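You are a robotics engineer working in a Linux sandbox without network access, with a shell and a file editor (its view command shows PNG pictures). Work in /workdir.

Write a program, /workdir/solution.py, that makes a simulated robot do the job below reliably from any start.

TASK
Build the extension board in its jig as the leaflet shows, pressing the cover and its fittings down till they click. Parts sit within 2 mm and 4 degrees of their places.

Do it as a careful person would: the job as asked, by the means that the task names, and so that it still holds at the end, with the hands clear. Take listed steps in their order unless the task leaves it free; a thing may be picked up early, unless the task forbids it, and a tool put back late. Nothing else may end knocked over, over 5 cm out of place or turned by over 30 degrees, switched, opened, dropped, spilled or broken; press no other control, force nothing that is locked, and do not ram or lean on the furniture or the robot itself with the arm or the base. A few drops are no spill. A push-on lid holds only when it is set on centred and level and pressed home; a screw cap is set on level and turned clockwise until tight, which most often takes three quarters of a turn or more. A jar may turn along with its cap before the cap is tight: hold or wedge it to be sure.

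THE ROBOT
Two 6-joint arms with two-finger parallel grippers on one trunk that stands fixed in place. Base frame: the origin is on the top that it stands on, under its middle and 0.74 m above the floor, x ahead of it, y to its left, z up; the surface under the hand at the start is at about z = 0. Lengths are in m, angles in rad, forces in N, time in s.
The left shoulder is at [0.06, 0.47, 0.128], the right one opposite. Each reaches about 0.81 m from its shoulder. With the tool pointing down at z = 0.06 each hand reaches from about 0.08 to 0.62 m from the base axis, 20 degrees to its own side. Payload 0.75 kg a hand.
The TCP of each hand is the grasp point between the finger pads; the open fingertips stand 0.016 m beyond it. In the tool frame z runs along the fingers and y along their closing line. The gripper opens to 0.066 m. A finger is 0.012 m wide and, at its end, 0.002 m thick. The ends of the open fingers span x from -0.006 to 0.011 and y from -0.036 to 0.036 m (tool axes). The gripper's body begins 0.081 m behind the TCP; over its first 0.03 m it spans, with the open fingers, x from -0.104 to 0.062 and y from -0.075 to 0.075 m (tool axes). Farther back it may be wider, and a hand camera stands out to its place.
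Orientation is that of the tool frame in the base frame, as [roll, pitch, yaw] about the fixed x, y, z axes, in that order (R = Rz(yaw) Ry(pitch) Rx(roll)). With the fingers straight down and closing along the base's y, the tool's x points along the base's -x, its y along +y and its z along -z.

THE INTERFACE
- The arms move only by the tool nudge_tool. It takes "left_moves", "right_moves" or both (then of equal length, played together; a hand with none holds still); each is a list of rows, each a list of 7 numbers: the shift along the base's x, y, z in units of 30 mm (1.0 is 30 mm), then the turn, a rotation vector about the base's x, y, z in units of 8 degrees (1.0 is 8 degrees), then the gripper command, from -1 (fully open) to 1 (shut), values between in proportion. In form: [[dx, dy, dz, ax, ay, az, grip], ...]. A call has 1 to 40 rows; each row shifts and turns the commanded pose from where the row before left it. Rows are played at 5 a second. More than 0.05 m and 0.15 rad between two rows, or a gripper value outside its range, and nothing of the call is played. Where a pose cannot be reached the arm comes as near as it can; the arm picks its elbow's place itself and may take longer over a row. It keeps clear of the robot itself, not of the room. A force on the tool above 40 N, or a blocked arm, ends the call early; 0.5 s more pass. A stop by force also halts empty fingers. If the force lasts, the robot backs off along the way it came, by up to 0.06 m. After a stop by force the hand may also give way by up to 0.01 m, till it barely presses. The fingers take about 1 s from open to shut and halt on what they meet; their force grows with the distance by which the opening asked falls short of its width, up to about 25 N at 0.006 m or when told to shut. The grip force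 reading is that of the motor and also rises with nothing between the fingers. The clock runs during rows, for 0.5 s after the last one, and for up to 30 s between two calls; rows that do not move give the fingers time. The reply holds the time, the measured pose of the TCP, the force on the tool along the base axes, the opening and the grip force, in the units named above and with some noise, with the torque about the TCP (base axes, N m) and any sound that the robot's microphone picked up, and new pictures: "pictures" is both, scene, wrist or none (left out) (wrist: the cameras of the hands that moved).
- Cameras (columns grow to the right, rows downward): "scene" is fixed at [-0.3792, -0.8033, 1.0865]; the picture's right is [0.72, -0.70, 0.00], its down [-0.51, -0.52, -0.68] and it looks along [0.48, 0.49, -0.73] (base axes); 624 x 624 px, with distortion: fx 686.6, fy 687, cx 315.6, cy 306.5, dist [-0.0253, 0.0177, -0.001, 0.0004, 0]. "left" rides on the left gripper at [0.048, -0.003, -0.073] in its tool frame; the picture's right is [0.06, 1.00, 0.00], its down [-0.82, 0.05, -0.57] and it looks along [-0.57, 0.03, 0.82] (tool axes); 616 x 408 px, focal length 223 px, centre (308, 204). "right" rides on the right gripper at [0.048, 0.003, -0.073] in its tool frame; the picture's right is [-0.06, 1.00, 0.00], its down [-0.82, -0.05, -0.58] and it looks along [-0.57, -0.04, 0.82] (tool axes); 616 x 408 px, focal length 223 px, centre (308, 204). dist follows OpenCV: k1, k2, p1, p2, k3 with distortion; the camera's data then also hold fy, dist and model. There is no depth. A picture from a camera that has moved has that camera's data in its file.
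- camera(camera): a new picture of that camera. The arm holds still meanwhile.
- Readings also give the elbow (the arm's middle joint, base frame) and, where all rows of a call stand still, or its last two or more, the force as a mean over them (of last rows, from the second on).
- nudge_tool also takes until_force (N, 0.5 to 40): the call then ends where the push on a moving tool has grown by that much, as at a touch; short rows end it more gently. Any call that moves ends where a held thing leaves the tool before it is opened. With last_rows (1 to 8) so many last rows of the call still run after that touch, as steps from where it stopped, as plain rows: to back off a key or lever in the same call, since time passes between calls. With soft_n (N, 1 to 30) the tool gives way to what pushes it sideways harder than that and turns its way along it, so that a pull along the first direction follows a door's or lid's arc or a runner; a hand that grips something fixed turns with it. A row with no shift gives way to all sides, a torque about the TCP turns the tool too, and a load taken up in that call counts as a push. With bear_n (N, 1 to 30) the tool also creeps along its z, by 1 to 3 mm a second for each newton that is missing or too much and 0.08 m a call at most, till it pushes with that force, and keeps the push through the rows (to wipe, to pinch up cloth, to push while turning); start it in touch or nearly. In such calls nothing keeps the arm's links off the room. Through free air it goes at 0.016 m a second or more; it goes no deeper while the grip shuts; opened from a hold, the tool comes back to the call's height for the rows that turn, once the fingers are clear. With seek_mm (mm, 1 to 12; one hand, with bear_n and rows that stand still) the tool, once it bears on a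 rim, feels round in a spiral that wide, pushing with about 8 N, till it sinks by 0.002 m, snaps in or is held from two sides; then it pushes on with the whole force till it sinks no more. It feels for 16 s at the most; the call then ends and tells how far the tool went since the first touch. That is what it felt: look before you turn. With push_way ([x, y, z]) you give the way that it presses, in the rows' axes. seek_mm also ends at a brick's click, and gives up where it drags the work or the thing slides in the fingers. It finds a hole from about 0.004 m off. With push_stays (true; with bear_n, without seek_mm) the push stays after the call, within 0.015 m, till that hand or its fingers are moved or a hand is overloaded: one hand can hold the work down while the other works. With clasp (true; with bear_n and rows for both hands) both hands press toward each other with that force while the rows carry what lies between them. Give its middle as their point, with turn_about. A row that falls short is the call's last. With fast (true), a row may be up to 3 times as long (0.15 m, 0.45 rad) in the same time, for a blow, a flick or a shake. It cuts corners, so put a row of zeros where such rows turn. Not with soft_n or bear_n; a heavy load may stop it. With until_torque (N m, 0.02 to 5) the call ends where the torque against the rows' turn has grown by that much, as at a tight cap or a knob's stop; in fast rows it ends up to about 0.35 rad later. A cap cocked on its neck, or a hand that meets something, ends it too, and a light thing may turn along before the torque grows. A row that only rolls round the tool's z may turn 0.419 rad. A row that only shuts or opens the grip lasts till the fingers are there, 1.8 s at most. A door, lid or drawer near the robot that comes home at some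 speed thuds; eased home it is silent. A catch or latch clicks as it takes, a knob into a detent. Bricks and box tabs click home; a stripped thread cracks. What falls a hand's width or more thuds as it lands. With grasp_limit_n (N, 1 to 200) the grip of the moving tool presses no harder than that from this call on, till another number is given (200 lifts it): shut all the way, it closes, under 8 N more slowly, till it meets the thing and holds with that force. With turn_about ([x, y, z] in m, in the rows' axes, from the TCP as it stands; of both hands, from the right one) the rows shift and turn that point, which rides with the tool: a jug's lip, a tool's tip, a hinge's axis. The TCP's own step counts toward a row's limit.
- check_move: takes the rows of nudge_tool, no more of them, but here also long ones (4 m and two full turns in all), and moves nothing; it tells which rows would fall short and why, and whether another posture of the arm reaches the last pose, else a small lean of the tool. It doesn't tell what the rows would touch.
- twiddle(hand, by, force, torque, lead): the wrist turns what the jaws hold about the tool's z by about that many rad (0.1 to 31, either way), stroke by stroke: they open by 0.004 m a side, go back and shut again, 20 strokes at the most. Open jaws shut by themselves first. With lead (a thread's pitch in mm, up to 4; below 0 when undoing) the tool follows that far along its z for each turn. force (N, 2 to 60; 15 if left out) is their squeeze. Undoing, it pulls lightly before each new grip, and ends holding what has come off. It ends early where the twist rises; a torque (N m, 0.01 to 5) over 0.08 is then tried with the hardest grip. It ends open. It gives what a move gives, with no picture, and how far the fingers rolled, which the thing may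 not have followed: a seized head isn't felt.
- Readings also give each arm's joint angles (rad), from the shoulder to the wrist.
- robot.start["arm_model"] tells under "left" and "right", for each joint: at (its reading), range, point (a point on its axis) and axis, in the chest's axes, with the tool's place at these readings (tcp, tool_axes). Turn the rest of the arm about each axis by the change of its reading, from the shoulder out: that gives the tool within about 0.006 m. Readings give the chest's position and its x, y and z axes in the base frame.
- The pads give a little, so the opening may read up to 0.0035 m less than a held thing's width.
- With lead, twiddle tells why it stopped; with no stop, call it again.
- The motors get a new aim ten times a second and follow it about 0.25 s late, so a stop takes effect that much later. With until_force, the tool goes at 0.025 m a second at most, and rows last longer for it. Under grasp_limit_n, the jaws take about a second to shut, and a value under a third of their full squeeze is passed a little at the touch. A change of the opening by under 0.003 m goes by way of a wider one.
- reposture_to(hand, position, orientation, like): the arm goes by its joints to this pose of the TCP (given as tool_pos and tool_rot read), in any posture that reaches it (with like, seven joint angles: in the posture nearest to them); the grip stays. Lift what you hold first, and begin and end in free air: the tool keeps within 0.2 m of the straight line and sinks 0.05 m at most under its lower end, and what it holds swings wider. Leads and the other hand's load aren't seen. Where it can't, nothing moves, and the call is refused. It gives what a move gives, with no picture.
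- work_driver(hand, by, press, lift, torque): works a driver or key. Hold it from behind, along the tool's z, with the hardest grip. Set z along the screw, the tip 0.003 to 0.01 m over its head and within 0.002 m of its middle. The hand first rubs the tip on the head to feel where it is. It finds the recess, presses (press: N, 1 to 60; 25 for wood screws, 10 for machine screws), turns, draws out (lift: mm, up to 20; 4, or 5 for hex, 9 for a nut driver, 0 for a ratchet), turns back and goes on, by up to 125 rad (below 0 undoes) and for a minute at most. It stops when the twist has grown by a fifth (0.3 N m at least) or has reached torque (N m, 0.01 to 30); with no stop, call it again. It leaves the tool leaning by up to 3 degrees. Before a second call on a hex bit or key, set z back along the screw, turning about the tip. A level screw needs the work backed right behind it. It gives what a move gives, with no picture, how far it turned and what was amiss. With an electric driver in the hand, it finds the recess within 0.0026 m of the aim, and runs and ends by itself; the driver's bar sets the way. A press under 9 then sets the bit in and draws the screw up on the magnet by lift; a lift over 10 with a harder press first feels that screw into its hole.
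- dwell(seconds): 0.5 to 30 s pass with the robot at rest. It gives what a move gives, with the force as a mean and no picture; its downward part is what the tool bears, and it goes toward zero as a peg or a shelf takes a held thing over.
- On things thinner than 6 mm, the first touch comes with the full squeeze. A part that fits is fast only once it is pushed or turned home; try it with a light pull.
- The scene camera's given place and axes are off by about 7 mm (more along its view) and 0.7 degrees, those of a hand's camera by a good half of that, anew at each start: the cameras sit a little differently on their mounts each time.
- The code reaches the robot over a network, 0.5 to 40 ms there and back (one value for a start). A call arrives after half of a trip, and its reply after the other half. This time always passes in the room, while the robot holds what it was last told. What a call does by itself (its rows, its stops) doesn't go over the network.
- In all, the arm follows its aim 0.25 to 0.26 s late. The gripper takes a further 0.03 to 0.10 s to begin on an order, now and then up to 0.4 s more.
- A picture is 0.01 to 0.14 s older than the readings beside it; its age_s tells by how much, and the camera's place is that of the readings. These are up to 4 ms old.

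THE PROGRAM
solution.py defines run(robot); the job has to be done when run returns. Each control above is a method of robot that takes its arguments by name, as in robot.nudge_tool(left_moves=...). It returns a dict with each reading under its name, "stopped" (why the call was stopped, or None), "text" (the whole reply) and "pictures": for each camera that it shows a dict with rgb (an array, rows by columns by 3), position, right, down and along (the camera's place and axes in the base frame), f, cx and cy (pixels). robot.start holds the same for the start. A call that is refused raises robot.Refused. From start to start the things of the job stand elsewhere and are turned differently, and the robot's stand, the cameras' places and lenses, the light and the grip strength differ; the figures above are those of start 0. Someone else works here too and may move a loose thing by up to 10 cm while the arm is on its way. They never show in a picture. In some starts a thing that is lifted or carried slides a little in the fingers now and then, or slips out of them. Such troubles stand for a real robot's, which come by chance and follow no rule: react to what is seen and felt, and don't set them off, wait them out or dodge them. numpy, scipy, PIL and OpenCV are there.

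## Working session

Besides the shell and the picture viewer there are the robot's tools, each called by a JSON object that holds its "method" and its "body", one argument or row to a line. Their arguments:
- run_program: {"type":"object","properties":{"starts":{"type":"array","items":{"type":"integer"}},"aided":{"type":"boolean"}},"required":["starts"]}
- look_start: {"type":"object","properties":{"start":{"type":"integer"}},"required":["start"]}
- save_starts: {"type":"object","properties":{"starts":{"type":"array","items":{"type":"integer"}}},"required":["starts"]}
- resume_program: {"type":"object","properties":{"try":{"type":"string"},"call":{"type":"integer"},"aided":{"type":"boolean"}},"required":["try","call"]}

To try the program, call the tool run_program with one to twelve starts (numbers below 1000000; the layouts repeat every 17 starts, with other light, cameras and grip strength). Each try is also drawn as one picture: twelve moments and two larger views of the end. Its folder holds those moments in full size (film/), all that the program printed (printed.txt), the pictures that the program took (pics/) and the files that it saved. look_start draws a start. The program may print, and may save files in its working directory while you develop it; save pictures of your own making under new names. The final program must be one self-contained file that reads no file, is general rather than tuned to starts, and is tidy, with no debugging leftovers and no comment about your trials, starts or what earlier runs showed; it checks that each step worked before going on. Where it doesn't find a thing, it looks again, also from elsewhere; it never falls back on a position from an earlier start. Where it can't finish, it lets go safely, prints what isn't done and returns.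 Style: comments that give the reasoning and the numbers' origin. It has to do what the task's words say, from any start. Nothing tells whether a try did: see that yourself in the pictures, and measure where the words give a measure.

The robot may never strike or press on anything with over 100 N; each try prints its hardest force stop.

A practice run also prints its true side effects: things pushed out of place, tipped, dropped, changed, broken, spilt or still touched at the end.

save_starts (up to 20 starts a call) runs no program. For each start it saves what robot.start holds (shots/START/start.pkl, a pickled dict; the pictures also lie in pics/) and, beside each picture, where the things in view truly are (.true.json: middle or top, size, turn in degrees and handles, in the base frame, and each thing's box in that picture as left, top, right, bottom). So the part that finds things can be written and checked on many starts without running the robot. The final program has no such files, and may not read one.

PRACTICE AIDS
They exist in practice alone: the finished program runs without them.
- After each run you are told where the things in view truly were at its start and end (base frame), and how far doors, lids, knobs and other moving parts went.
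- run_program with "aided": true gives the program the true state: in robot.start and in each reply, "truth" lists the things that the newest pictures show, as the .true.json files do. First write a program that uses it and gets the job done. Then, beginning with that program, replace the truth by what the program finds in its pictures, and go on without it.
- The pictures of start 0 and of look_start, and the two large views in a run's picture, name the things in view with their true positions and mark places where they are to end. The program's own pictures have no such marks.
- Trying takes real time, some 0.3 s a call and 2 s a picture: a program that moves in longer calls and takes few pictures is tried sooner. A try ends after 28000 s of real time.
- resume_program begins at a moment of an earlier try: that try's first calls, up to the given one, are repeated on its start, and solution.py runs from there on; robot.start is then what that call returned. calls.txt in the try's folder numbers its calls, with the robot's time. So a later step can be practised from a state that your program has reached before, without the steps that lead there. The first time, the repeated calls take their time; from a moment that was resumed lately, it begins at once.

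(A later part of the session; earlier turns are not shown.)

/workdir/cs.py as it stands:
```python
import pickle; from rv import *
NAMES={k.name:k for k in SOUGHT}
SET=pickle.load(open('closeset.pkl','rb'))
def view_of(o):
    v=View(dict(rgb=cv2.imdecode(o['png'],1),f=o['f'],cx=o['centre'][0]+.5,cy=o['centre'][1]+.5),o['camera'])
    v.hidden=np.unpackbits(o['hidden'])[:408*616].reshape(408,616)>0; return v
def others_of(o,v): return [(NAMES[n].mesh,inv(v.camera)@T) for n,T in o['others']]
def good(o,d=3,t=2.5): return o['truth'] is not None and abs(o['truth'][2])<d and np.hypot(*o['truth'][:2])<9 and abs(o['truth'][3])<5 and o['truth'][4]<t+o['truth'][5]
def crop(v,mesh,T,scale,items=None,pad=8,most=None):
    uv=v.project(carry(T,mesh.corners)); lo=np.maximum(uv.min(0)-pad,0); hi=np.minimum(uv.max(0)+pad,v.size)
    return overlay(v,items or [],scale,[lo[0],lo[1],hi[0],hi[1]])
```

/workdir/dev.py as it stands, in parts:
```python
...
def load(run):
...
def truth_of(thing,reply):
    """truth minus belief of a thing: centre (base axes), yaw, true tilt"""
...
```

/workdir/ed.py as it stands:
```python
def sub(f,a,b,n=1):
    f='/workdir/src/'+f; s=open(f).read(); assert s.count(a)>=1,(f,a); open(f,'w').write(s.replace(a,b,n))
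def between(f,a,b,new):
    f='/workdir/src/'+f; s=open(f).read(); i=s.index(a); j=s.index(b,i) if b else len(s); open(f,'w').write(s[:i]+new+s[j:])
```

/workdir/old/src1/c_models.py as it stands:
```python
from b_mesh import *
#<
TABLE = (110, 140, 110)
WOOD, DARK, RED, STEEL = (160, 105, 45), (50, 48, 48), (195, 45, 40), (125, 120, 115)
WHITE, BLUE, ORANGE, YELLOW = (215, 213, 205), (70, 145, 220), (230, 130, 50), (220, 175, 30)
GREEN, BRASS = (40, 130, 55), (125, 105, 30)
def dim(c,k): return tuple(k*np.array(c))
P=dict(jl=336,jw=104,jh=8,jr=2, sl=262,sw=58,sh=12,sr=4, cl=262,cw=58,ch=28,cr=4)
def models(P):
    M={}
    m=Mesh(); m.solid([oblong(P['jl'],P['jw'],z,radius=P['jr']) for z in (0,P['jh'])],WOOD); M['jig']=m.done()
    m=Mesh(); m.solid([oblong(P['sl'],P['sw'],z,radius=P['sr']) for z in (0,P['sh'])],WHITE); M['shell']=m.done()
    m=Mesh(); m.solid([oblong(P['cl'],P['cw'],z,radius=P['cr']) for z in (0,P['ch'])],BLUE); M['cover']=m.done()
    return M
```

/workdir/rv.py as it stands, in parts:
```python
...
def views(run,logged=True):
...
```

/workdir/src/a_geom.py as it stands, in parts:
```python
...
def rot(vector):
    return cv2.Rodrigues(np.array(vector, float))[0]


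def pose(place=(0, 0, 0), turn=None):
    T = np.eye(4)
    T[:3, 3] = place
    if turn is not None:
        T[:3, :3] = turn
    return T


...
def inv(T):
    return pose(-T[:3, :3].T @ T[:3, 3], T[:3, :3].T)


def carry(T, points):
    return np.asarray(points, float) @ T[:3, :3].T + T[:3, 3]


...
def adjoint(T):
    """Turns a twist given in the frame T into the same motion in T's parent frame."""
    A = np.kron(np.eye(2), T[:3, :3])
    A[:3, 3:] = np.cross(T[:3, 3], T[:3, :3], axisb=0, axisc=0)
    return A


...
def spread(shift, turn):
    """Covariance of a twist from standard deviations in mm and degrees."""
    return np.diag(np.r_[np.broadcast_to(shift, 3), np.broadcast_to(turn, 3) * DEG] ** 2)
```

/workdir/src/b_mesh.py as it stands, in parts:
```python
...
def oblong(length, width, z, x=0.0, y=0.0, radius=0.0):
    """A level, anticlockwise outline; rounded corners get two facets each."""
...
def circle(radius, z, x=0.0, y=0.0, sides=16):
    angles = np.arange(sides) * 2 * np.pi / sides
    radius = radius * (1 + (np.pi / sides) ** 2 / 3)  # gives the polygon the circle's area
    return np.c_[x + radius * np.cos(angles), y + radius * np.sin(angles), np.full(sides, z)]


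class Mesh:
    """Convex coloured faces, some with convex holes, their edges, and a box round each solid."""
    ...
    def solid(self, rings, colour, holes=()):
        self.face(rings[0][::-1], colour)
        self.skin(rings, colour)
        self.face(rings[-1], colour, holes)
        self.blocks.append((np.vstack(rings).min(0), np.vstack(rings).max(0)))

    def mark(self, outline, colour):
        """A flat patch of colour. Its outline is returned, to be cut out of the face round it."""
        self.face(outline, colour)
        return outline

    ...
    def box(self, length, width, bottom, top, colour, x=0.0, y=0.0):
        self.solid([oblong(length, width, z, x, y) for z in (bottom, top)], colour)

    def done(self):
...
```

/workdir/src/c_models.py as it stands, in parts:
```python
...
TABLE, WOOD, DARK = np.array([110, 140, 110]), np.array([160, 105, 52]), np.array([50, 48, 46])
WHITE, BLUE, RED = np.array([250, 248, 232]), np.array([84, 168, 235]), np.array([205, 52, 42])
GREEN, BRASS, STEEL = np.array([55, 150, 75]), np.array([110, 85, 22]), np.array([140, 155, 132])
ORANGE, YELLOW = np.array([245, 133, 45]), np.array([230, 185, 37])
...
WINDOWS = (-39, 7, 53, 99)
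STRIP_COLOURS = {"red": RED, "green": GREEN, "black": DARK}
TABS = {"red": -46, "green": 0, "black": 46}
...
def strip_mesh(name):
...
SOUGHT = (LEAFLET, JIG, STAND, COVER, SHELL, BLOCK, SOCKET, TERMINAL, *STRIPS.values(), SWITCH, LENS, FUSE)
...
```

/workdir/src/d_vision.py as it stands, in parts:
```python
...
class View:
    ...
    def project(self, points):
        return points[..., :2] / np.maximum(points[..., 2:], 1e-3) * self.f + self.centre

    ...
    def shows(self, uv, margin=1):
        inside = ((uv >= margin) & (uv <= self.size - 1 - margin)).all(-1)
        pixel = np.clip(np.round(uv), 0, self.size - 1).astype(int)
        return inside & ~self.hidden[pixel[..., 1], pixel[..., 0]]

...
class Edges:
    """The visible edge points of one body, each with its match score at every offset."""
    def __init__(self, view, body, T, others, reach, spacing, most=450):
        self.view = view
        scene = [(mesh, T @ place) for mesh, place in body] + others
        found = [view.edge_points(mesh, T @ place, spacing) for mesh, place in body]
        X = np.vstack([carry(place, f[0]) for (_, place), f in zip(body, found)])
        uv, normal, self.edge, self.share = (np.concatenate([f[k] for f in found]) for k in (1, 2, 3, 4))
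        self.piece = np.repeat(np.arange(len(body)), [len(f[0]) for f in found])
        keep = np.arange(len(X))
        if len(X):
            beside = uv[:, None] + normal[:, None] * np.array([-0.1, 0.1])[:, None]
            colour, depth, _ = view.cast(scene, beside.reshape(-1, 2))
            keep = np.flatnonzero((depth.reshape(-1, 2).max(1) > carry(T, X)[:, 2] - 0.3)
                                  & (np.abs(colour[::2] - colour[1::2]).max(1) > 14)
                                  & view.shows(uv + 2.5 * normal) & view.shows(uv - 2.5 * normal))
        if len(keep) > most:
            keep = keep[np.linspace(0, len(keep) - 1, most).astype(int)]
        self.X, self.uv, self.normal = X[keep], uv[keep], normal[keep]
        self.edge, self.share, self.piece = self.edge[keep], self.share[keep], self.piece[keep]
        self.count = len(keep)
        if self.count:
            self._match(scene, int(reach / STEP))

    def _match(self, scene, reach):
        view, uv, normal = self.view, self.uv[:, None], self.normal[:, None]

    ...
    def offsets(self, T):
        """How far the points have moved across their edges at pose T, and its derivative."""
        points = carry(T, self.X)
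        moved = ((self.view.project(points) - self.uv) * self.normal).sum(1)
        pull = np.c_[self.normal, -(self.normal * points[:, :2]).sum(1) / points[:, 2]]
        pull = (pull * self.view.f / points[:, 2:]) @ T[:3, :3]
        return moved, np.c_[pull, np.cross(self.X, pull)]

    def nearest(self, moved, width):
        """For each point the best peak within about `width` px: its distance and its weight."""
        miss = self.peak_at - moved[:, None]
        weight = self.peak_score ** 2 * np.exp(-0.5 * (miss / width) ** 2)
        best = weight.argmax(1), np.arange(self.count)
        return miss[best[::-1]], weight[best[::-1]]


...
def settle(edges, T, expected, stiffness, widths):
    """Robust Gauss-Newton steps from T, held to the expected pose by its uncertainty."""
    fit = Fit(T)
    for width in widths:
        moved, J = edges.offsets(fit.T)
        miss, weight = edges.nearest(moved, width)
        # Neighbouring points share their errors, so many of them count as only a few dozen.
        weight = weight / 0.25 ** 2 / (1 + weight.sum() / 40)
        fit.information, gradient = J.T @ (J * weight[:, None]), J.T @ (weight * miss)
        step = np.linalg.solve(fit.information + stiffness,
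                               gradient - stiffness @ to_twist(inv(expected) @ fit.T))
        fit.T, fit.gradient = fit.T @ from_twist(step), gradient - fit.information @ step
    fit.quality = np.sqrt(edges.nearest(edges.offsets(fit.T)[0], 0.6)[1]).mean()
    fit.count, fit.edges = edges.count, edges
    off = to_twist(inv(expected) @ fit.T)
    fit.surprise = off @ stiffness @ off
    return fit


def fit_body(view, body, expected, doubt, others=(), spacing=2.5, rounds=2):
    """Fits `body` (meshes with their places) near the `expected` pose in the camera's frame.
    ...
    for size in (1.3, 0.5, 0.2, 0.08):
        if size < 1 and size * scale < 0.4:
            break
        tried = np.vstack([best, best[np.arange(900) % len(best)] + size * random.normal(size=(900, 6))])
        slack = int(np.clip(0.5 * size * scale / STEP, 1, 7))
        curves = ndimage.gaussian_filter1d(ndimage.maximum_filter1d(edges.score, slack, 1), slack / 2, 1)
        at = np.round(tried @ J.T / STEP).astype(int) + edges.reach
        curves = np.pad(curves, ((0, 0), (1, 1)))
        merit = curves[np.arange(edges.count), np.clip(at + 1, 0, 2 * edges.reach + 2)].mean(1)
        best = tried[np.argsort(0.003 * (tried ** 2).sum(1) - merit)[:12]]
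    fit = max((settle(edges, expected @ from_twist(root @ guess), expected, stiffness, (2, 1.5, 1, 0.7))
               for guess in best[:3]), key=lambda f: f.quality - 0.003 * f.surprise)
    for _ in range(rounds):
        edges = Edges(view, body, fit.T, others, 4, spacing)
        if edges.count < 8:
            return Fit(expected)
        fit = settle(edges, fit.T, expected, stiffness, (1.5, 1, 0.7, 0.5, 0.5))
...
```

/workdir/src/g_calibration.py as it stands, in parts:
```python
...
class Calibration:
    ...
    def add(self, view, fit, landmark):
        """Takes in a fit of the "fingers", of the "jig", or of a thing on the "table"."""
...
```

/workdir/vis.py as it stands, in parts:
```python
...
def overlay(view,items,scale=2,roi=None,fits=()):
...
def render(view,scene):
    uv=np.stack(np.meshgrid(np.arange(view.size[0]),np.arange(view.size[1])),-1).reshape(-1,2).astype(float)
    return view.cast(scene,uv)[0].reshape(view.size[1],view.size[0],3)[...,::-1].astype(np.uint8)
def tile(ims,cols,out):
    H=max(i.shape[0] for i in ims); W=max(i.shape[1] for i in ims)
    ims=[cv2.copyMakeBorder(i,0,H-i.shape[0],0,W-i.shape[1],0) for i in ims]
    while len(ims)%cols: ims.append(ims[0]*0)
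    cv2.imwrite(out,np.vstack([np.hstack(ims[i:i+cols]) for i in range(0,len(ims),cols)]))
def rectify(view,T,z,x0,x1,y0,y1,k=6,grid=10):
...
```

View /workdir/v/a.png

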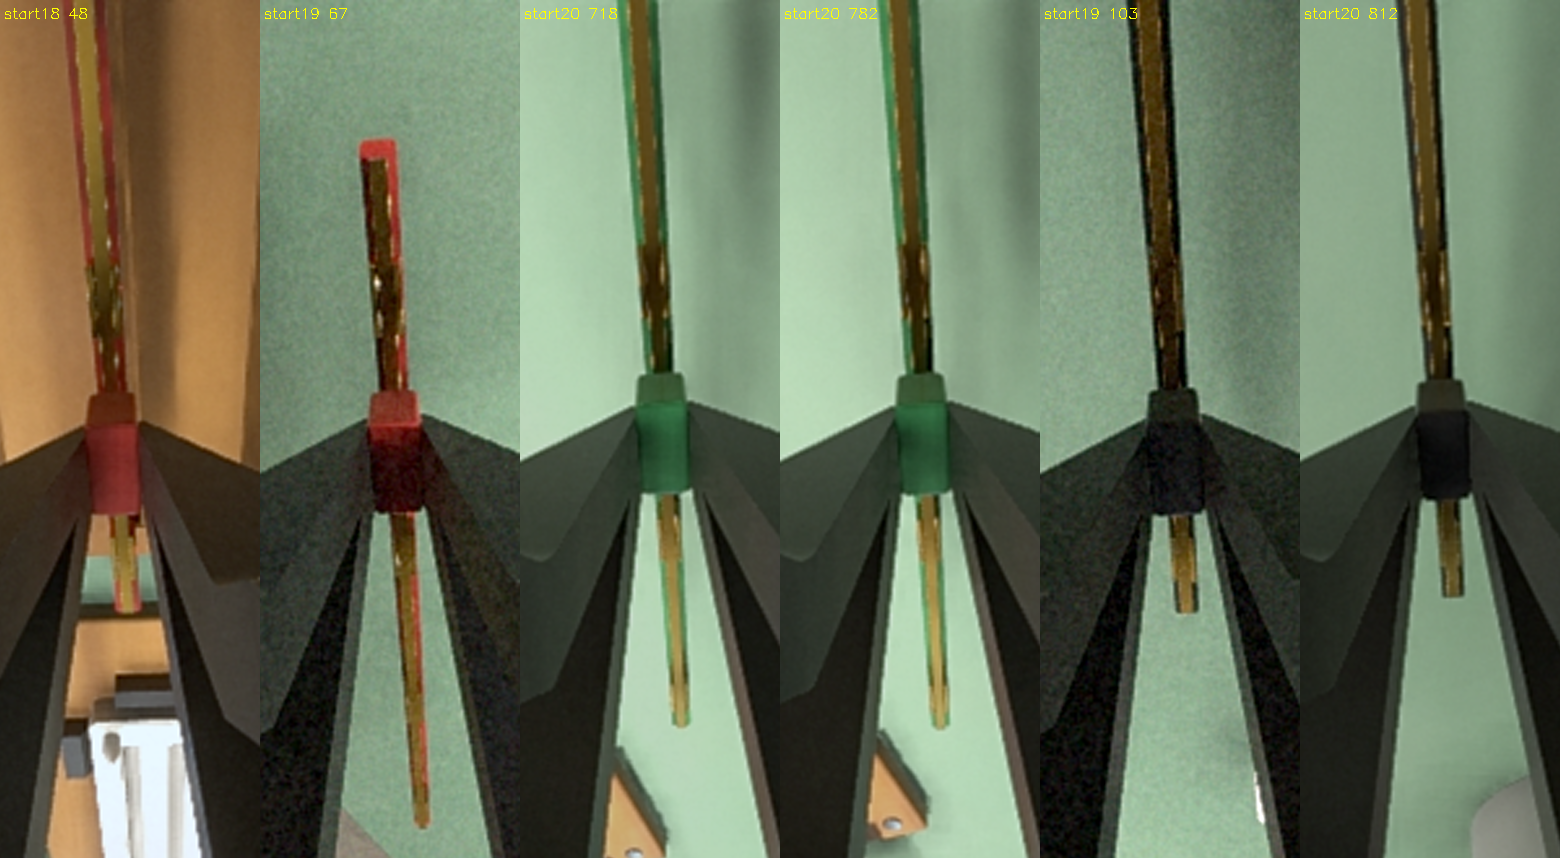

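```bash
cd /workdir && export OMP_NUM_THREADS=1 OPENBLAS_NUM_THREADS=1; cat > side.py <<'E'
import glob,pickle; from rv import *
NAMES={k.name:k for k in SOUGHT}; out=[]
for run in sorted(glob.glob('runs/017*')+glob.glob('runs/021*')):
    run=run[5:]; L=dev.load(run)
    for v in views(run):
        if v.i+1>=len(L) or not L[v.i+1][3] or v.i>450: continue
        th=L[v.i+1][3][2]
        for j,(n,T,s) in enumerate(th):
            k=NAMES[n]
            if not k.grips: continue
            eye=carry(inv(T),v.camera[:3,3])-k.grip_at; d=np.linalg.norm(eye)
            uv=v.project(carry(inv(v.camera)@T,k.mesh.corners))
            if d<260 and v.shows(uv).mean()>.8 and T[2,2]>.99:
                class Th: pass
                t=Th(); t.kind=k; t.T=T
                out.append(dict(run=run,i=v.i,kind=n,phase='seen',seat=s,eye=eye,png=v.reply['pictures'][v.arm.hand]['png'],f=v.f,centre=v.centre,camera=v.camera,hidden=np.packbits(v.hidden),T=T,truth=dev.truth_of(t,v.reply),others=[(nm,TT) for jj,(nm,TT,s) in enumerate(th) if jj!=j and nm!='leaflet']))
pickle.dump(out,open('sideset.pkl','wb'))
import collections; print(collections.Counter(o['kind'] for o in out))
E
python side.py; python - <<'E'
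from cs import *
S=pickle.load(open('sideset.pkl','rb'))
c=[o for o in S if 'strip' in o['kind'] and good(o) and o['seat'] is None]
c.sort(key=lambda o:-abs(o['eye'][1])/np.linalg.norm(o['eye'])**2)
ims=[];used=set()
for o in c:
    key=(o['run'],o['kind'])
    if key in used: continue
    used.add(key); v=view_of(o); k=NAMES[o['kind']]; T=inv(v.camera)@o['T']
    print(o['run'],o['i'],o['kind'],o['eye'].round())
    # rectify on the strip's mid plane
    TT=T@pose(turn=rot(X*np.pi/2))
    ims.append(rectify(v,TT,0,-95,95,-8,28,8)); 
    if len(ims)==5: break
tile(ims,1,'v/a.png')
E
```

```text
Counter({'socket': 141, 'green strip': 93, 'terminal block': 69, 'red strip': 69, 'black strip': 45, 'shell': 27, 'cover': 20, 'switch': 18, 'fuse holder': 11, 'pilot lens': 8})
017_start18 77 green strip [  7. -53. 112.]
017_start17 93 green strip [  6. -49. 110.]
017_start18 88 black strip [158. -39. 151.]
017_start19 97 red strip [-45.   4.  85.]
021_start17 95 black strip [47. -3. 92.]
```

View /workdir/v/a.png

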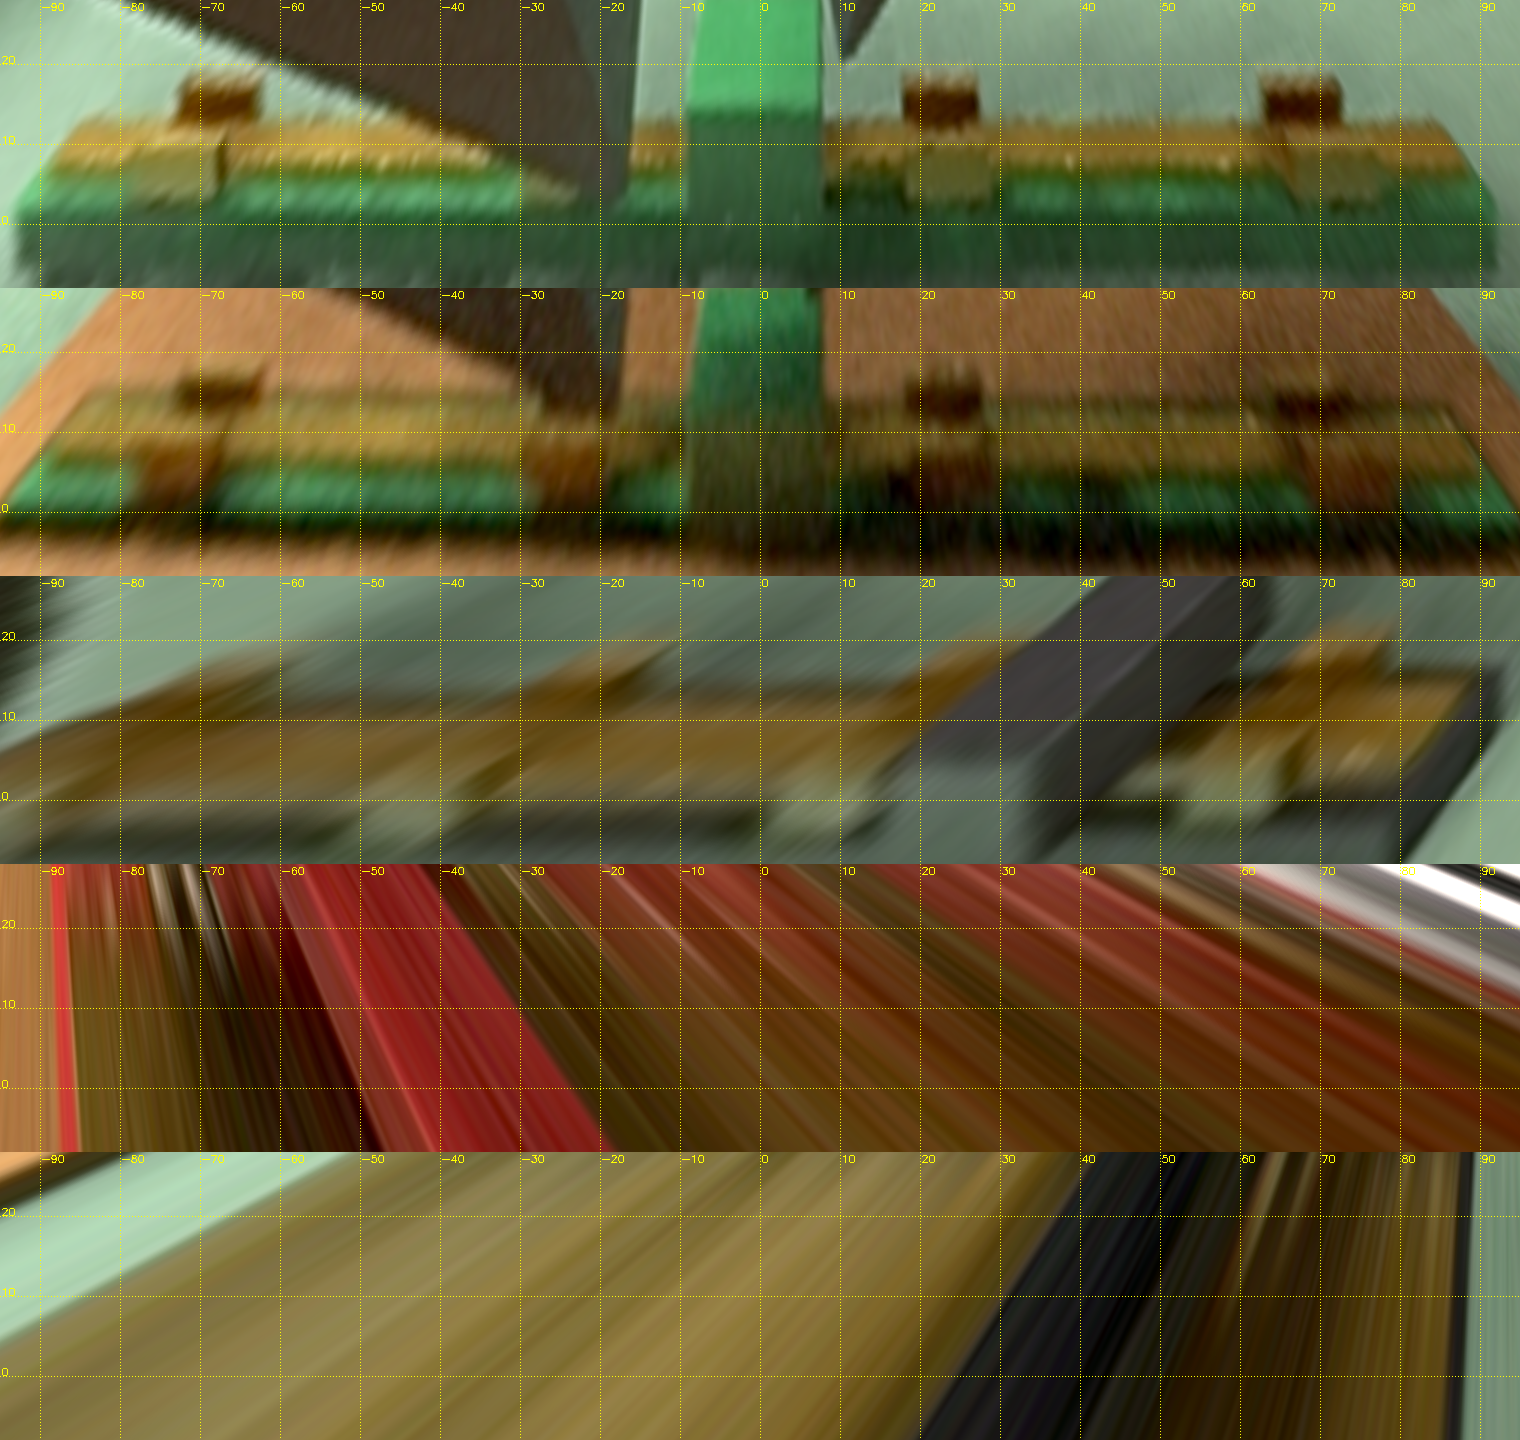

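```bash
cd /workdir && export OMP_NUM_THREADS=1 OPENBLAS_NUM_THREADS=1; cp -r src old/src4; python - <<'E'
from ed import *
sub('d_vision.py','''        self.count = len(keep)
        if self.count:
''','''        self.count = len(keep)
        # Parallel edges share their errors, so many of their points count as only twenty. This also
        # keeps the few edges across a long part from being outvoted by those along it.
        self.vote = 1 / (1 + ((self.normal @ self.normal.T) ** 12).sum(1) / 20)
        if self.count:
''')
sub('d_vision.py','''        # Neighbouring points share their errors, so many of them count as only a few dozen.
        weight = weight / 0.25 ** 2 / (1 + weight.sum() / 40)
''','''        weight = weight * edges.vote / 0.25 ** 2  # a clear edge is found to a quarter of a pixel
''')
sub('d_vision.py','''    fit.quality = np.sqrt(edges.nearest(edges.offsets(fit.T)[0], 0.6)[1]).mean()
''','''    fit.quality = np.average(np.sqrt(edges.nearest(edges.offsets(fit.T)[0], 0.6)[1]), weights=edges.vote)
''')
sub('d_vision.py','''2 * edges.reach + 2)].mean(1)''','''2 * edges.reach + 2)] @ edges.vote / edges.vote.sum()''')
E
cat > refine.py <<'E'
import sys,time; from cs import *
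S=pickle.load(open('sideset.pkl','rb'))
def pick(kinds,n,far=170):
    c=[o for o in SET+S if o['kind'] in kinds and good(o) and o['phase'] in('seen','hover','close','descend','lift') and np.linalg.norm(carry(inv(o['T']),o['camera'][:3,3])-NAMES[o['kind']].grip_at)<far]
    seen=set(); c=[o for o in c if (o['run'],o['i'],o['kind'],tuple(o['T'][:2,3].round())) not in seen and not seen.add((o['run'],o['i'],o['kind'],tuple(o['T'][:2,3].round())))]
    # spread over runs
    by={}
    for o in c: by.setdefault((o['run'],o['kind'],o['phase']),[]).append(o)
    r=np.random.default_rng(0); out=[]
    for l in by.values(): r.shuffle(l)
    k=0
    while len(out)<n and any(len(l)>k for l in by.values()):
        out+=[l[k] for l in by.values() if len(l)>k]; k+=1
    r.shuffle(out); return out[:n]
def prep(os_):
    D=[]
    for o in os_:
        v=view_of(o); T=o['T'].copy()
        if o['phase'] in('lift','descend'): T[2,3]+=np.clip(o['truth'][2],-3,3)*0
        k=NAMES[o['kind']]; G=adjoint(pose(k.grip_at))
        doubt=G@spread((2,2,.7),(.4,.4,2 if k.turns<5 else .3))@G.T
        f=fit_body(v,k.body,inv(v.camera)@T,doubt,others_of(o,v))
        if f.count>20: D.append([v,o,inv(v.camera)@T,doubt,others_of(o,v),f.T,f.quality])
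    return D
def score(D,make,p,update=False):
    q=[]; meshes={}
    for d in D:
        v,o,exp,doubt,oth,T,_=d
        if o['kind'] not in meshes: meshes[o['kind']]=make(p,o['kind'])
        e=Edges(v,[(meshes[o['kind']],np.eye(4))],T,oth,3,2.0,300)
        if e.count<8: q.append(0); continue
        f=settle(e,T,exp,np.linalg.inv(doubt),(1.2,.8,.5,.5)); q.append(f.quality)
        if update: d[5],d[6]=f.T,f.quality
    return np.mean(q)
def optimise(D,make,p,steps,rounds=3):
    best=score(D,make,p,True); best=score(D,make,p,True); print('start',round(best,3),len(D),flush=True)
    for r in range(rounds):
        for k,s in steps.items():
            s=s*(1,.6,.4,.3)[r]
            for sign in(1,-1):
                moved=False
                for _ in range(4):
                    q=score(D,make,{**p,k:p[k]+sign*s})
                    if q>best+3e-4: p={**p,k:p[k]+sign*s}; best=q; moved=True
                    else: break
                if moved: break
        best=score(D,make,p,True); print(r,round(best,3),{k:round(v,2) for k,v in p.items()},flush=True)
    return p
E
cat > r_strip.py <<'E'
from refine import *
def make(p,kind):
    name=kind.split()[0]; m=Mesh(); col=STRIP_COLOURS[name]; br=np.array([110,85*p['g'],22*p['b']])*p['br']
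    m.box(p['L'],p['w'],0,p['h'],col); m.box(p['rl'],p['rw'],p['h'],p['h']+p['rh'],br)
    for x in WINDOWS:
        for s in(-1,1): m.box(p['bl'],p['bt'],p['h'],p['h']+p['bh'],br*p['bb'],x-30,s*p['by'])
    m.box(p['tl'],p['tw'],p['h'],p['th'],col,TABS[name]); return m.done()
D=prep(pick(('red strip','green strip','black strip'),40)); print(np.mean([d[6] for d in D]))
p=dict(L=176,w=5.3,h=8,rl=174,rw=3,rh=1.2,bl=9.5,bt=.8,bh=5.5,by=2.1,tl=16,tw=8,th=23,br=1,bb=.8,g=1,b=1)
optimise(D,make,p,dict(rw=.3,rh=.5,w=.25,th=.5,tl=.4,tw=.3,bh=.8,by=.3,bt=.3,bl=.5,h=.5,rl=1,L=.5,br=.2,bb=.2),2)
E
cat > r_small.py <<'E'
from refine import *
def terminal(p,kind):
    m=Mesh(); 
    if p['sh']>0.05:
        m.solid([oblong(p['a'],p['b'],z) for z in(0,p['h'])],ORANGE)
        for x in(-p['x'],p['x']):
            for y in(-p['y'],0,p['y']): m.solid([circle(p['r'],z,x,y,10) for z in(p['h'],p['h']+p['sh'])],p['c']*BRASS)
    return m.done()
D=prep(pick(('terminal block',),24,220)); print(np.mean([d[6] for d in D]))
optimise(D,terminal,dict(a=18,b=32,h=18.5,sh=.6,x=4.5,y=10,r=3,c=1.45),dict(r=.2,x=.2,y=.3,h=.5,sh=.3,a=.3,b=.3,c=.2),2)
def switch(p,kind):
    m=Mesh(); m.box(14,22,0,11,DARK); m.box(p['a'],p['b'],11,p['h'],DARK*p['d'])
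    r=oblong(p['ra'],p['rb'],p['rh'],0,p['ry']); r[:,2]+=p['t']*np.sign(r[:,1]); m.solid([oblong(p['ra'],p['rb'],p['h'],0,p['ry0']),r],RED); return m.done()
D=prep(pick(('switch',),24,220)); print(np.mean([d[6] for d in D]))
E
(timeout 560 python r_strip.py > v/rs.txt 2>&1 &) ; timeout 560 python r_small.py; sleep 100; cat v/rs.txt
```

```text
0.3693334646438438
start 0.364 24
0 0.503 {'a': 18.3, 'b': 32, 'h': 18.5, 'sh': 0.9, 'x': 4.5, 'y': 10, 'r': 2.6, 'c': 0.65}
1 0.518 {'a': 18.3, 'b': 32, 'h': 18.2, 'sh': 0.72, 'x': 4.5, 'y': 10, 'r': 2.72, 'c': 0.53}
0.4932854300224559
0.2994321280822554
start 0.323 40
0 0.35 {'L': 176, 'w': 5.05, 'h': 8, 'rl': 174, 'rw': 3.3, 'rh': 1.2, 'bl': 10.0, 'bt': 0.8, 'bh': 5.5, 'by': 1.8, 'tl': 15.6, 'tw': 7.7, 'th': 22.5, 'br': 1, 'bb': 1.0, 'g': 1, 'b': 1}
1 0.353 {'L': 176, 'w': 5.05, 'h': 8, 'rl': 174, 'rw': 3.3, 'rh': 1.8, 'bl': 10.0, 'bt': 0.8, 'bh': 5.5, 'by': 1.8, 'tl': 15.6, 'tw': 7.7, 'th': 22.5, 'br': 1.12, 'bb': 1.0, 'g': 1, 'b': 1}
```

```bash
cd /workdir && export OMP_NUM_THREADS=1 OPENBLAS_NUM_THREADS=1; python - <<'E'
from ed import *
between('c_models.py','def strip_mesh','def socket_mesh','''def strip_mesh(name):
    m = Mesh()
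    m.box(176, 5.1, 0, 8, STRIP_COLOURS[name])
    m.box(174, 3.2, 8, 9.6, 1.1 * BRASS)
    for x, y in itertools.product(WINDOWS, (-2, 2)):
        m.box(10, 0.8, 8, 13.5, 1.1 * BRASS, x - 30, y)
    m.box(15.7, 7.8, 8, 22.7, STRIP_COLOURS[name], TABS[name])
    return m.done()


def terminal_mesh():
    m = Mesh()
    screws = [m.mark(circle(2.75, 18.4, x, y, 10), 0.7 * BRASS) for x in (-4.5, 4.5) for y in (-10, 0, 10)]
    m.solid([oblong(18.2, 32, z) for z in (0, 18.4)], ORANGE, screws)
    return m.done()


''')
E
python - <<'E'
from refine import *
os_=pick(('red strip','green strip','black strip'),40)
D=prep(os_)
import collections
st=collections.defaultdict(list)
for v,o,exp,doubt,oth,T,q in D:
    k=NAMES[o['kind']]; f=fit_body(v,k.body,exp,doubt,oth); e=f.edges
    miss,w=e.nearest(e.offsets(f.T)[0],.6)
    a=k.mesh.corners[e.edge]; b=k.mesh.successors[e.edge]; ax=np.abs(b-a).argmax(1)
    fa=np.searchsorted(k.mesh.starts,e.edge,'right')-1; solid=fa//6
    for i in range(e.count):
        nm='body' if solid[i]==0 else 'rail' if solid[i]==1 else 'tab' if solid[i]==10 else 'blade'
        st[o['kind'][:3],nm,'xyz'[ax[i]],round(a[i,2]) if ax[i]<2 else -1].append(np.sqrt(w[i]))
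for k in sorted(st): 
    if len(st[k])>25: print(k,len(st[k]),round(np.mean(st[k]),2),end=' | ')
ims=[]
for v,o,exp,doubt,oth,T,q in D[:7]:
    k=NAMES[o['kind']]; f=fit_body(v,k.body,exp,doubt,oth)
    c=v.project(carry(f.T,k.grip_at)); roi=[c[0]-28,c[1]-75,c[0]+28,c[1]+60]
    im=overlay(v,[],4,roi); r=cv2.resize(np.clip(255*(render(v,oth+[(k.mesh,f.T)])/255)**.8,0,255).astype(np.uint8),None,fx=4,fy=4,interpolation=cv2.INTER_CUBIC); x0,y0,x1,y1=[int(a*4) for a in roi]
    cv2.putText(im,'%.2f'%f.quality,(3,18),0,.5,(0,255,255),1)
    ims.append(np.vstack([im,r[max(y0,0):y1,max(x0,0):x1]]))
tile(ims,7,'v/a.png')
E
```

```text
('bla', 'blade', 'x', 8) 71 0.24 | ('bla', 'blade', 'x', 14) 584 0.42 | ('bla', 'blade', 'y', 8) 29 0.07 | ('bla', 'blade', 'y', 14) 66 0.22 | ('bla', 'blade', 'z', -1) 215 0.51 | ('bla', 'body', 'x', 0) 279 0.33 | ('bla', 'body', 'x', 8) 1318 0.5 | ('bla', 'body', 'y', 8) 29 0.65 | ('bla', 'rail', 'x', 8) 347 0.2 | ('bla', 'rail', 'x', 10) 1281 0.32 | ('bla', 'rail', 'y', 10) 34 0.37 | ('bla', 'tab', 'x', 23) 109 0.54 | ('bla', 'tab', 'y', 8) 43 0.24 | ('bla', 'tab', 'y', 23) 98 0.26 | ('bla', 'tab', 'z', -1) 70 0.62 | ('gre', 'blade', 'x', 8) 105 0.1 | ('gre', 'blade', 'x', 14) 749 0.31 | ('gre', 'blade', 'y', 8) 50 0.19 | ('gre', 'blade', 'y', 14) 74 0.27 | ('gre', 'blade', 'z', -1) 232 0.35 | ('gre', 'body', 'x', 0) 214 0.31 | ('gre', 'body', 'x', 8) 1944 0.38 | ('gre', 'rail', 'x', 8) 493 0.39 | ('gre', 'rail', 'x', 10) 1903 0.38 | ('gre', 'rail', 'y', 10) 28 0.46 | ('gre', 'tab', 'x', 23) 203 0.7 | ('gre', 'tab', 'y', 8) 33 0.16 | ('gre', 'tab', 'y', 23) 106 0.56 | ('gre', 'tab', 'z', -1) 77 0.38 | ('red', 'blade', 'x', 8) 123 0.3 | ('red', 'blade', 'x', 14) 656 0.27 | ('red', 'blade', 'y', 8) 37 0.11 | ('red', 'blade', 'y', 14) 81 0.18 | ('red',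 'blade', 'z', -1) 283 0.37 | ('red', 'body', 'x', 0) 401 0.36 | ('red', 'body', 'x', 8) 1562 0.34 | ('red', 'body', 'y', 8) 36 0.52 | ('red', 'rail', 'x', 8) 460 0.22 | ('red', 'rail', 'x', 10) 1541 0.26 | ('red', 'rail', 'y', 10) 39 0.16 | ('red', 'tab', 'x', 23) 127 0.48 | ('red', 'tab', 'y', 8) 44 0.1 | ('red', 'tab', 'y', 23) 109 0.39 | ('red', 'tab', 'z', -1) 81 0.46 | 
```

View /workdir/v/a.png

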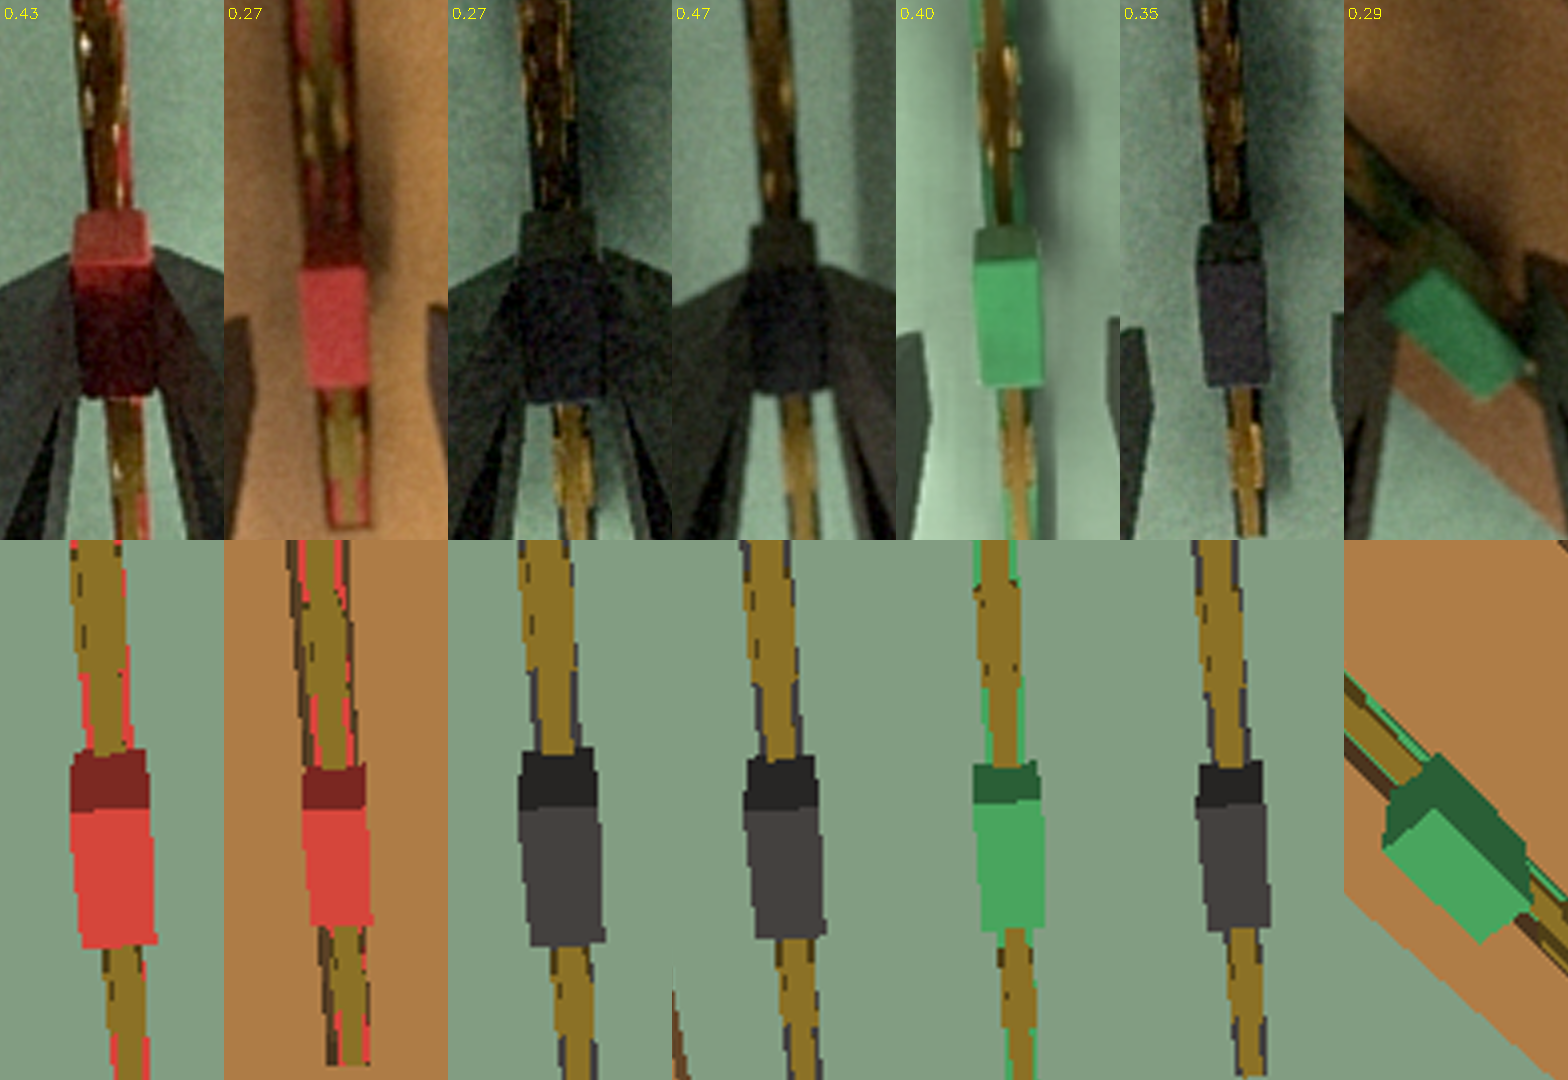

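```bash
cd /workdir && export OMP_NUM_THREADS=1 OPENBLAS_NUM_THREADS=1; for s in 17 19; do echo "# $s"; grep -E "^[0-9]+ (==|hand|truth|EV slid)" runs/021_start$s/trace.txt | awk '$2=="=="{printf "\n%s: ", $3} $2=="truth"{printf "%s%s %s %s %s t%s %s ", $1,$3,$4,$5,$6,$7,$8} $2=="EV"{printf "SLID "}' | cut -c1-260 | head -24; echo; done; python - <<'E'
from cs import *
ims=[]
for o in SET:
    if o['run']=='021_start19' and 'strip' in o['kind'] and o['kind'][0] in 'rb' and o['phase'] in('descend','lift','carry','near'):
        v=view_of(o); im=overlay(v,[],2.2,[268,0,348,330]); cv2.putText(im,o['phase']+' %d'%o['i'],(3,18),0,.5,(0,255,255),1); ims.append(im)
tile(ims,len(ims),'v/a.png')
E
```

```text
# 17

survey: 
shell: 26[-2.7 1.6 0.3 0.5 t0.0 0.2] 27[-2.8 1.7 0.1 0.8 t0.0 0.2] 28[-4.7 2.4 0.8 0.2 t0.0 0.1] 29[-0.5 2.9 0.2 0.1 t0.0 0.3] 37[-0.7 2.5 -0.1 0.3 t0.0 0.4] 39[0.1 1.5 0.5 0.2 t0.0 0.8] 
red: 46[-0.5 1.3 -1.8 -0.3 t0.0 0.0] 
red: 58[-0.4 2.4 -4.3 0.2 t1.0 2.0] 59[-0.3 2.4 -4.5 -0.1 t1.0 2.1] 60[-2.3 1.9 -4.0 0.0 t1.0 0.6] 61[-0.5 1.1 -3.2 -0.0 t1.0 0.5] 69[-0.4 1.2 -3.3 0.0 t0.0 0.4] 71[-0.1 1.8 0.7 -0.1 t0.0 0.2] 
green: 78[-0.5 0.7 -3.5 -0.4 t1.0 0.4] 79[-0.0 0.5 -2.5 -0.4 t1.0 0.4] SLID 80[-1.1 -3.9 8.0 -0.1 t1.0 2.9] 81[-0.6 -3.3 7.3 0.1 t3.0 0.3] 86[-0.2 -3.8 8.1 0.4 t2.0 0.2] 88[-1.2 -3.4 4.5 -0.0 t3.0 0.1] 
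black: 94[-0.3 -0.0 -1.0 0.3 t0.0 0.2] 95[-0.6 -0.8 -0.6 -0.0 t0.0 0.3] 96[-1.0 0.8 -0.7 -0.1 t0.0 0.5] 97[-0.1 0.0 -0.8 -0.2 t0.0 0.1] 104[-0.2 1.2 -0.3 0.2 t1.0 0.4] 106[-1.3 1.0 0.4 0.2 t0.0 0.1] 
terminal: 114[-1.2 -0.3 -0.1 -0.0 t0.0 0.7] 115[-0.9 -0.6 -0.3 0.0 t0.0 1.2] 116[-0.2 0.1 -0.3 0.0 t1.0 0.4] 117[-0.7 -0.3 0.0 -0.4 t1.0 0.7] 124[-0.5 0.5 0.4 0.0 t1.0 0.3] 126[-0.1 0.4 0.2 -0.1 t0.0 0.2] 
cover: 139[-1.1 -0.7 -0.7 0.1 t0.0 0.5] 140[-0.8 -0.9 -0.3 0.1 t0.0 0.6] 
cover: 156[-0.9 0.0 0.2 0.1 t9.0 8.2] 157[-0.4 -0.1 -0.2 -0.0 t8.0 8.2] 158[-0.8 -0.5 -0.8 -0.3 t1.0 0.7] 159[-1.0 -1.0 -1.2 0.2 t1.0 0.4] 170[-1.4 -0.8 -0.3 0.1 t1.0 0.2] 172[-2.0 -0.7 1.1 0.0 t0.0 0.1] 
socket: 187[-1.8 -0.7 -2.1 -0.2 t0.0 0.2] 188[-1.8 -0.6 -2.4 -0.4 t0.0 0.1] 189[-1.0 0.4 -1.7 0.1 t2.0 1.2] 190[-1.2 0.2 -0.7 -0.1 t1.0 1.0] 199[-1.5 -0.0 -0.6 0.3 t0.0 0.3] 201[-0.9 -0.1 1.6 0.1 t0.0 0.0] 
socket: 213[-0.8 -1.3 -1.2 -0.4 t0.0 0.6] 214[-0.9 -0.8 -1.3 -0.5 t0.0 1.0] 215[-1.3 -0.6 -0.3 0.0 t1.0 0.3] 216[-0.3 0.3 0.1 0.0 t1.0 0.1] 224[-0.5 -0.7 0.1 0.2 t2.0 0.5] 226[-0.5 -0.4 1.0 0.1 t0.0 0.3] 
socket: 239[-2.4 0.6 1.1 -0.2 t0.0 0.2] 240[-2.0 0.8 0.7 -0.1 t0.0 0.4] 241[-0.8 1.0 -0.4 0.2 t0.0 1.1] 242[-0.6 1.1 -0.8 0.1 t1.0 0.3] 248[-1.0 0.7 -0.4 0.1 t1.0 0.3] 250[-1.1 1.0 1.1 0.1 t2.0 0.1] 
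socket: 274[-0.7 -0.4 -2.1 0.2 t0.0 0.6] 275[-0.5 -0.6 -0.9 -1.0 t0.0 0.7] 276[-0.4 -0.1 1.1 -0.8 t1.0 0.1] SLID 277[-0.8 0.7 -1.1 -0.8 t1.0 3.6] SLID 293[-0.5 -0.3 -0.2 -0.2 t1.0 1.8] 
socket: 306[-0.1 0.1 -1.3 -0.1 t2.0 0.1] 319[-0.2 0.3 -0.8 0.1 t0.0 0.2] 320[0.0 -0.4 -0.5 -0.0 t0.0 0.2] 321[-0.5 -0.3 -0.1 0.1 t0.0 0.6] 322[-0.7 -0.7 -0.1 -0.3 t1.0 0.7] SLID 336[-0.2 0.6 -0.1 -0.2 t1.0 3.3] SLID 350[-0.2 -0.3 -0.4 -0.6 t0.0 2.8] 
socket: 363[-0.9 0.5 0.4 -0.1 t2.0 0.6] 383[-0.7 2.1 -0.8 -0.7 t0.0 0.1] 384[-0.7 1.5 0.4 0.2 t0.0 0.4] 385[-1.2 0.2 -0.4 -0.6 t1.0 0.3] 386[-0.7 0.4 -1.0 -0.5 t0.0 0.8] SLID 402[-1.7 0.6 -1.5 0.2 t1.0 1.2] 
socket: 413[0.4 0.6 -1.3 0.3 t1.0 0.3] 428[0.2 -0.5 -1.7 0.5 t0.0 0.7] 429[0.0 -1.0 -1.6 0.5 t0.0 1.3] 430[0.6 -0.1 -0.7 -0.5 t1.0 1.8] 431[-0.2 0.4 -0.4 0.3 t3.0 0.5] SLID 446[0.7 0.9 -0.9 -0.4 t0.0 1.7] 
socket: 459[-1.0 0.7 -1.1 -0.1 t2.0 0.3] 474[-1.1 -0.7 -0.6 -0.0 t0.0 0.1] 475[-0.1 -1.5 -0.9 -0.0 t0.0 0.4] 476[-1.3 0.4 -1.2 -0.3 t0.0 0.1] 
socket: 492[-0.5 0.9 -0.7 0.1 t0.0 0.6] 493[0.4 0.9 -0.9 0.2 t1.0 0.1] 494[0.1 0.8 -0.7 -0.4 t1.0 0.1] 495[-0.4 1.6 -0.6 -0.1 t1.0 0.3] 500[0.3 1.5 -1.1 0.2 t1.0 0.1] 502[0.4 1.7 -0.3 0.0 t0.0 0.3] 
socket: 526[-1.1 0.2 -0.5 -0.0 t0.0 0.5] 527[-0.6 -0.7 -0.5 0.1 t1.0 1.3] 528[-0.7 -0.5 -0.7 -0.1 t1.0 0.6] 529[-0.3 -0.5 -0.3 0.0 t0.0 0.3] 534[-1.1 0.0 -1.1 0.0 t0.0 0.2] 536[-0.9 0.2 -0.3 0.0 t0.0 0.2] 
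socket: 561[-0.4 0.8 -0.4 0.2 t0.0 2.7] 562[0.0 0.2 -0.0 0.1 t1.0 3.5] 563[0.2 0.1 -0.1 0.2 t2.0 0.8] 564[-0.4 1.1 -0.4 0.1 t3.0 0.5] 571[-0.7 0.1 -0.8 0.2 t1.0 0.7] 573[-0.8 1.5 -0.0 0.2 t0.0 0.2] 
socket: 597[-0.5 1.3 -0.7 0.2 t0.0 0.9] 598[-0.9 1.0 -1.4 0.2 t1.0 0.6] 599[-0.6 0.8 -0.6 -0.2 t1.0 0.2] SLID 600[0.6 -4.4 6.7 0.2 t1.0 6.3] 606[0.4 -3.1 5.8 -0.6 t3.0 1.9] 608[2.2 -12.3 6.0 0.1 t2.0 0.1] 609[2.2 -12.3 6.0 0.1 t2.0 0.1] 
socket: 615[0.2 0.3 -1.9 0.3 t0.0 0.5] 616[0.5 -0.2 -1.0 0.7 t0.0 0.3] 617[0.2 0.2 -0.0 -0.1 t0.0 1.1] 618[0.1 0.5 -1.1 0.0 t1.0 1.1] SLID 634[-1.2 0.1 -0.2 2.8 t10.0 2.1] 636[-0.8 0.4 -0.3 2.7 t10.0 0.5] 644[-1.1 0.8 -0.5 2.9 t10.0 1.2] 655[-1.0 -0.1 -0.1 1.8
socket: 663[-0.3 0.4 0.3 1.2 t5.0 0.6] 675[-0.7 -0.5 -1.7 -0.4 t0.0 0.4] 676[-1.2 -0.6 -1.3 -0.5 t0.0 0.4] 677[-0.6 1.2 -1.0 0.2 t1.0 0.8] 678[0.3 1.5 -1.4 -0.2 t2.0 0.1] 683[-0.1 1.1 -0.9 0.1 t2.0 0.9] 685[-0.4 1.3 0.6 0.1 t0.0 0.2] 

# 19

survey: 
shell: 35[-0.4 6.9 0.4 -0.1 t0.0 0.2] 36[-0.7 7.2 0.8 0.1 t0.0 0.4] 37[0.3 7.3 1.9 0.4 t1.0 0.3] 38[1.4 7.4 0.7 -0.1 t0.0 0.4] 49[1.8 6.6 -0.2 0.2 t1.0 1.6] 51[1.6 5.4 0.3 0.2 t0.0 0.7] 
red: 58[-1.0 3.0 3.3 -0.3 t0.0 0.3] 59[-1.4 2.9 3.4 -0.1 t0.0 0.9] 60[3.8 2.6 -5.3 -0.1 t4.0 0.9] 61[1.4 1.7 -5.6 -0.0 t5.0 0.8] 71[1.9 1.0 -0.5 -0.1 t1.0 1.0] 73[0.6 3.1 0.4 -0.2 t0.0 0.1] 
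green: 80[-2.8 2.9 -0.1 -0.4 t0.0 0.2] 81[-3.1 2.8 0.1 -0.1 t0.0 0.5] 82[-0.0 2.0 -1.5 -0.2 t0.0 0.3] 83[0.3 2.1 -1.5 -0.0 t0.0 0.3] 93[-0.3 2.2 -0.8 -0.4 t1.0 0.9] 95[-0.9 2.3 0.4 -0.0 t0.0 0.5] 
black: 102[-1.1 0.2 0.5 -0.7 t0.0 0.2] 103[-2.0 0.1 0.7 -0.4 t0.0 0.4] 104[-0.2 4.2 3.5 -0.6 t0.0 0.1] 105[0.2 4.7 3.4 -0.1 t1.0 0.5] 113[0.3 5.4 4.0 -0.3 t2.0 0.7] 115[0.7 3.4 0.0 0.1 t0.0 0.3] 
terminal: 
terminal: 
terminal: 
terminal: 
terminal: 
terminal: 
terminal: 
terminal: 
terminal: 
terminal: 
terminal: 
terminal: 
terminal: 
terminal: 
end: 
```

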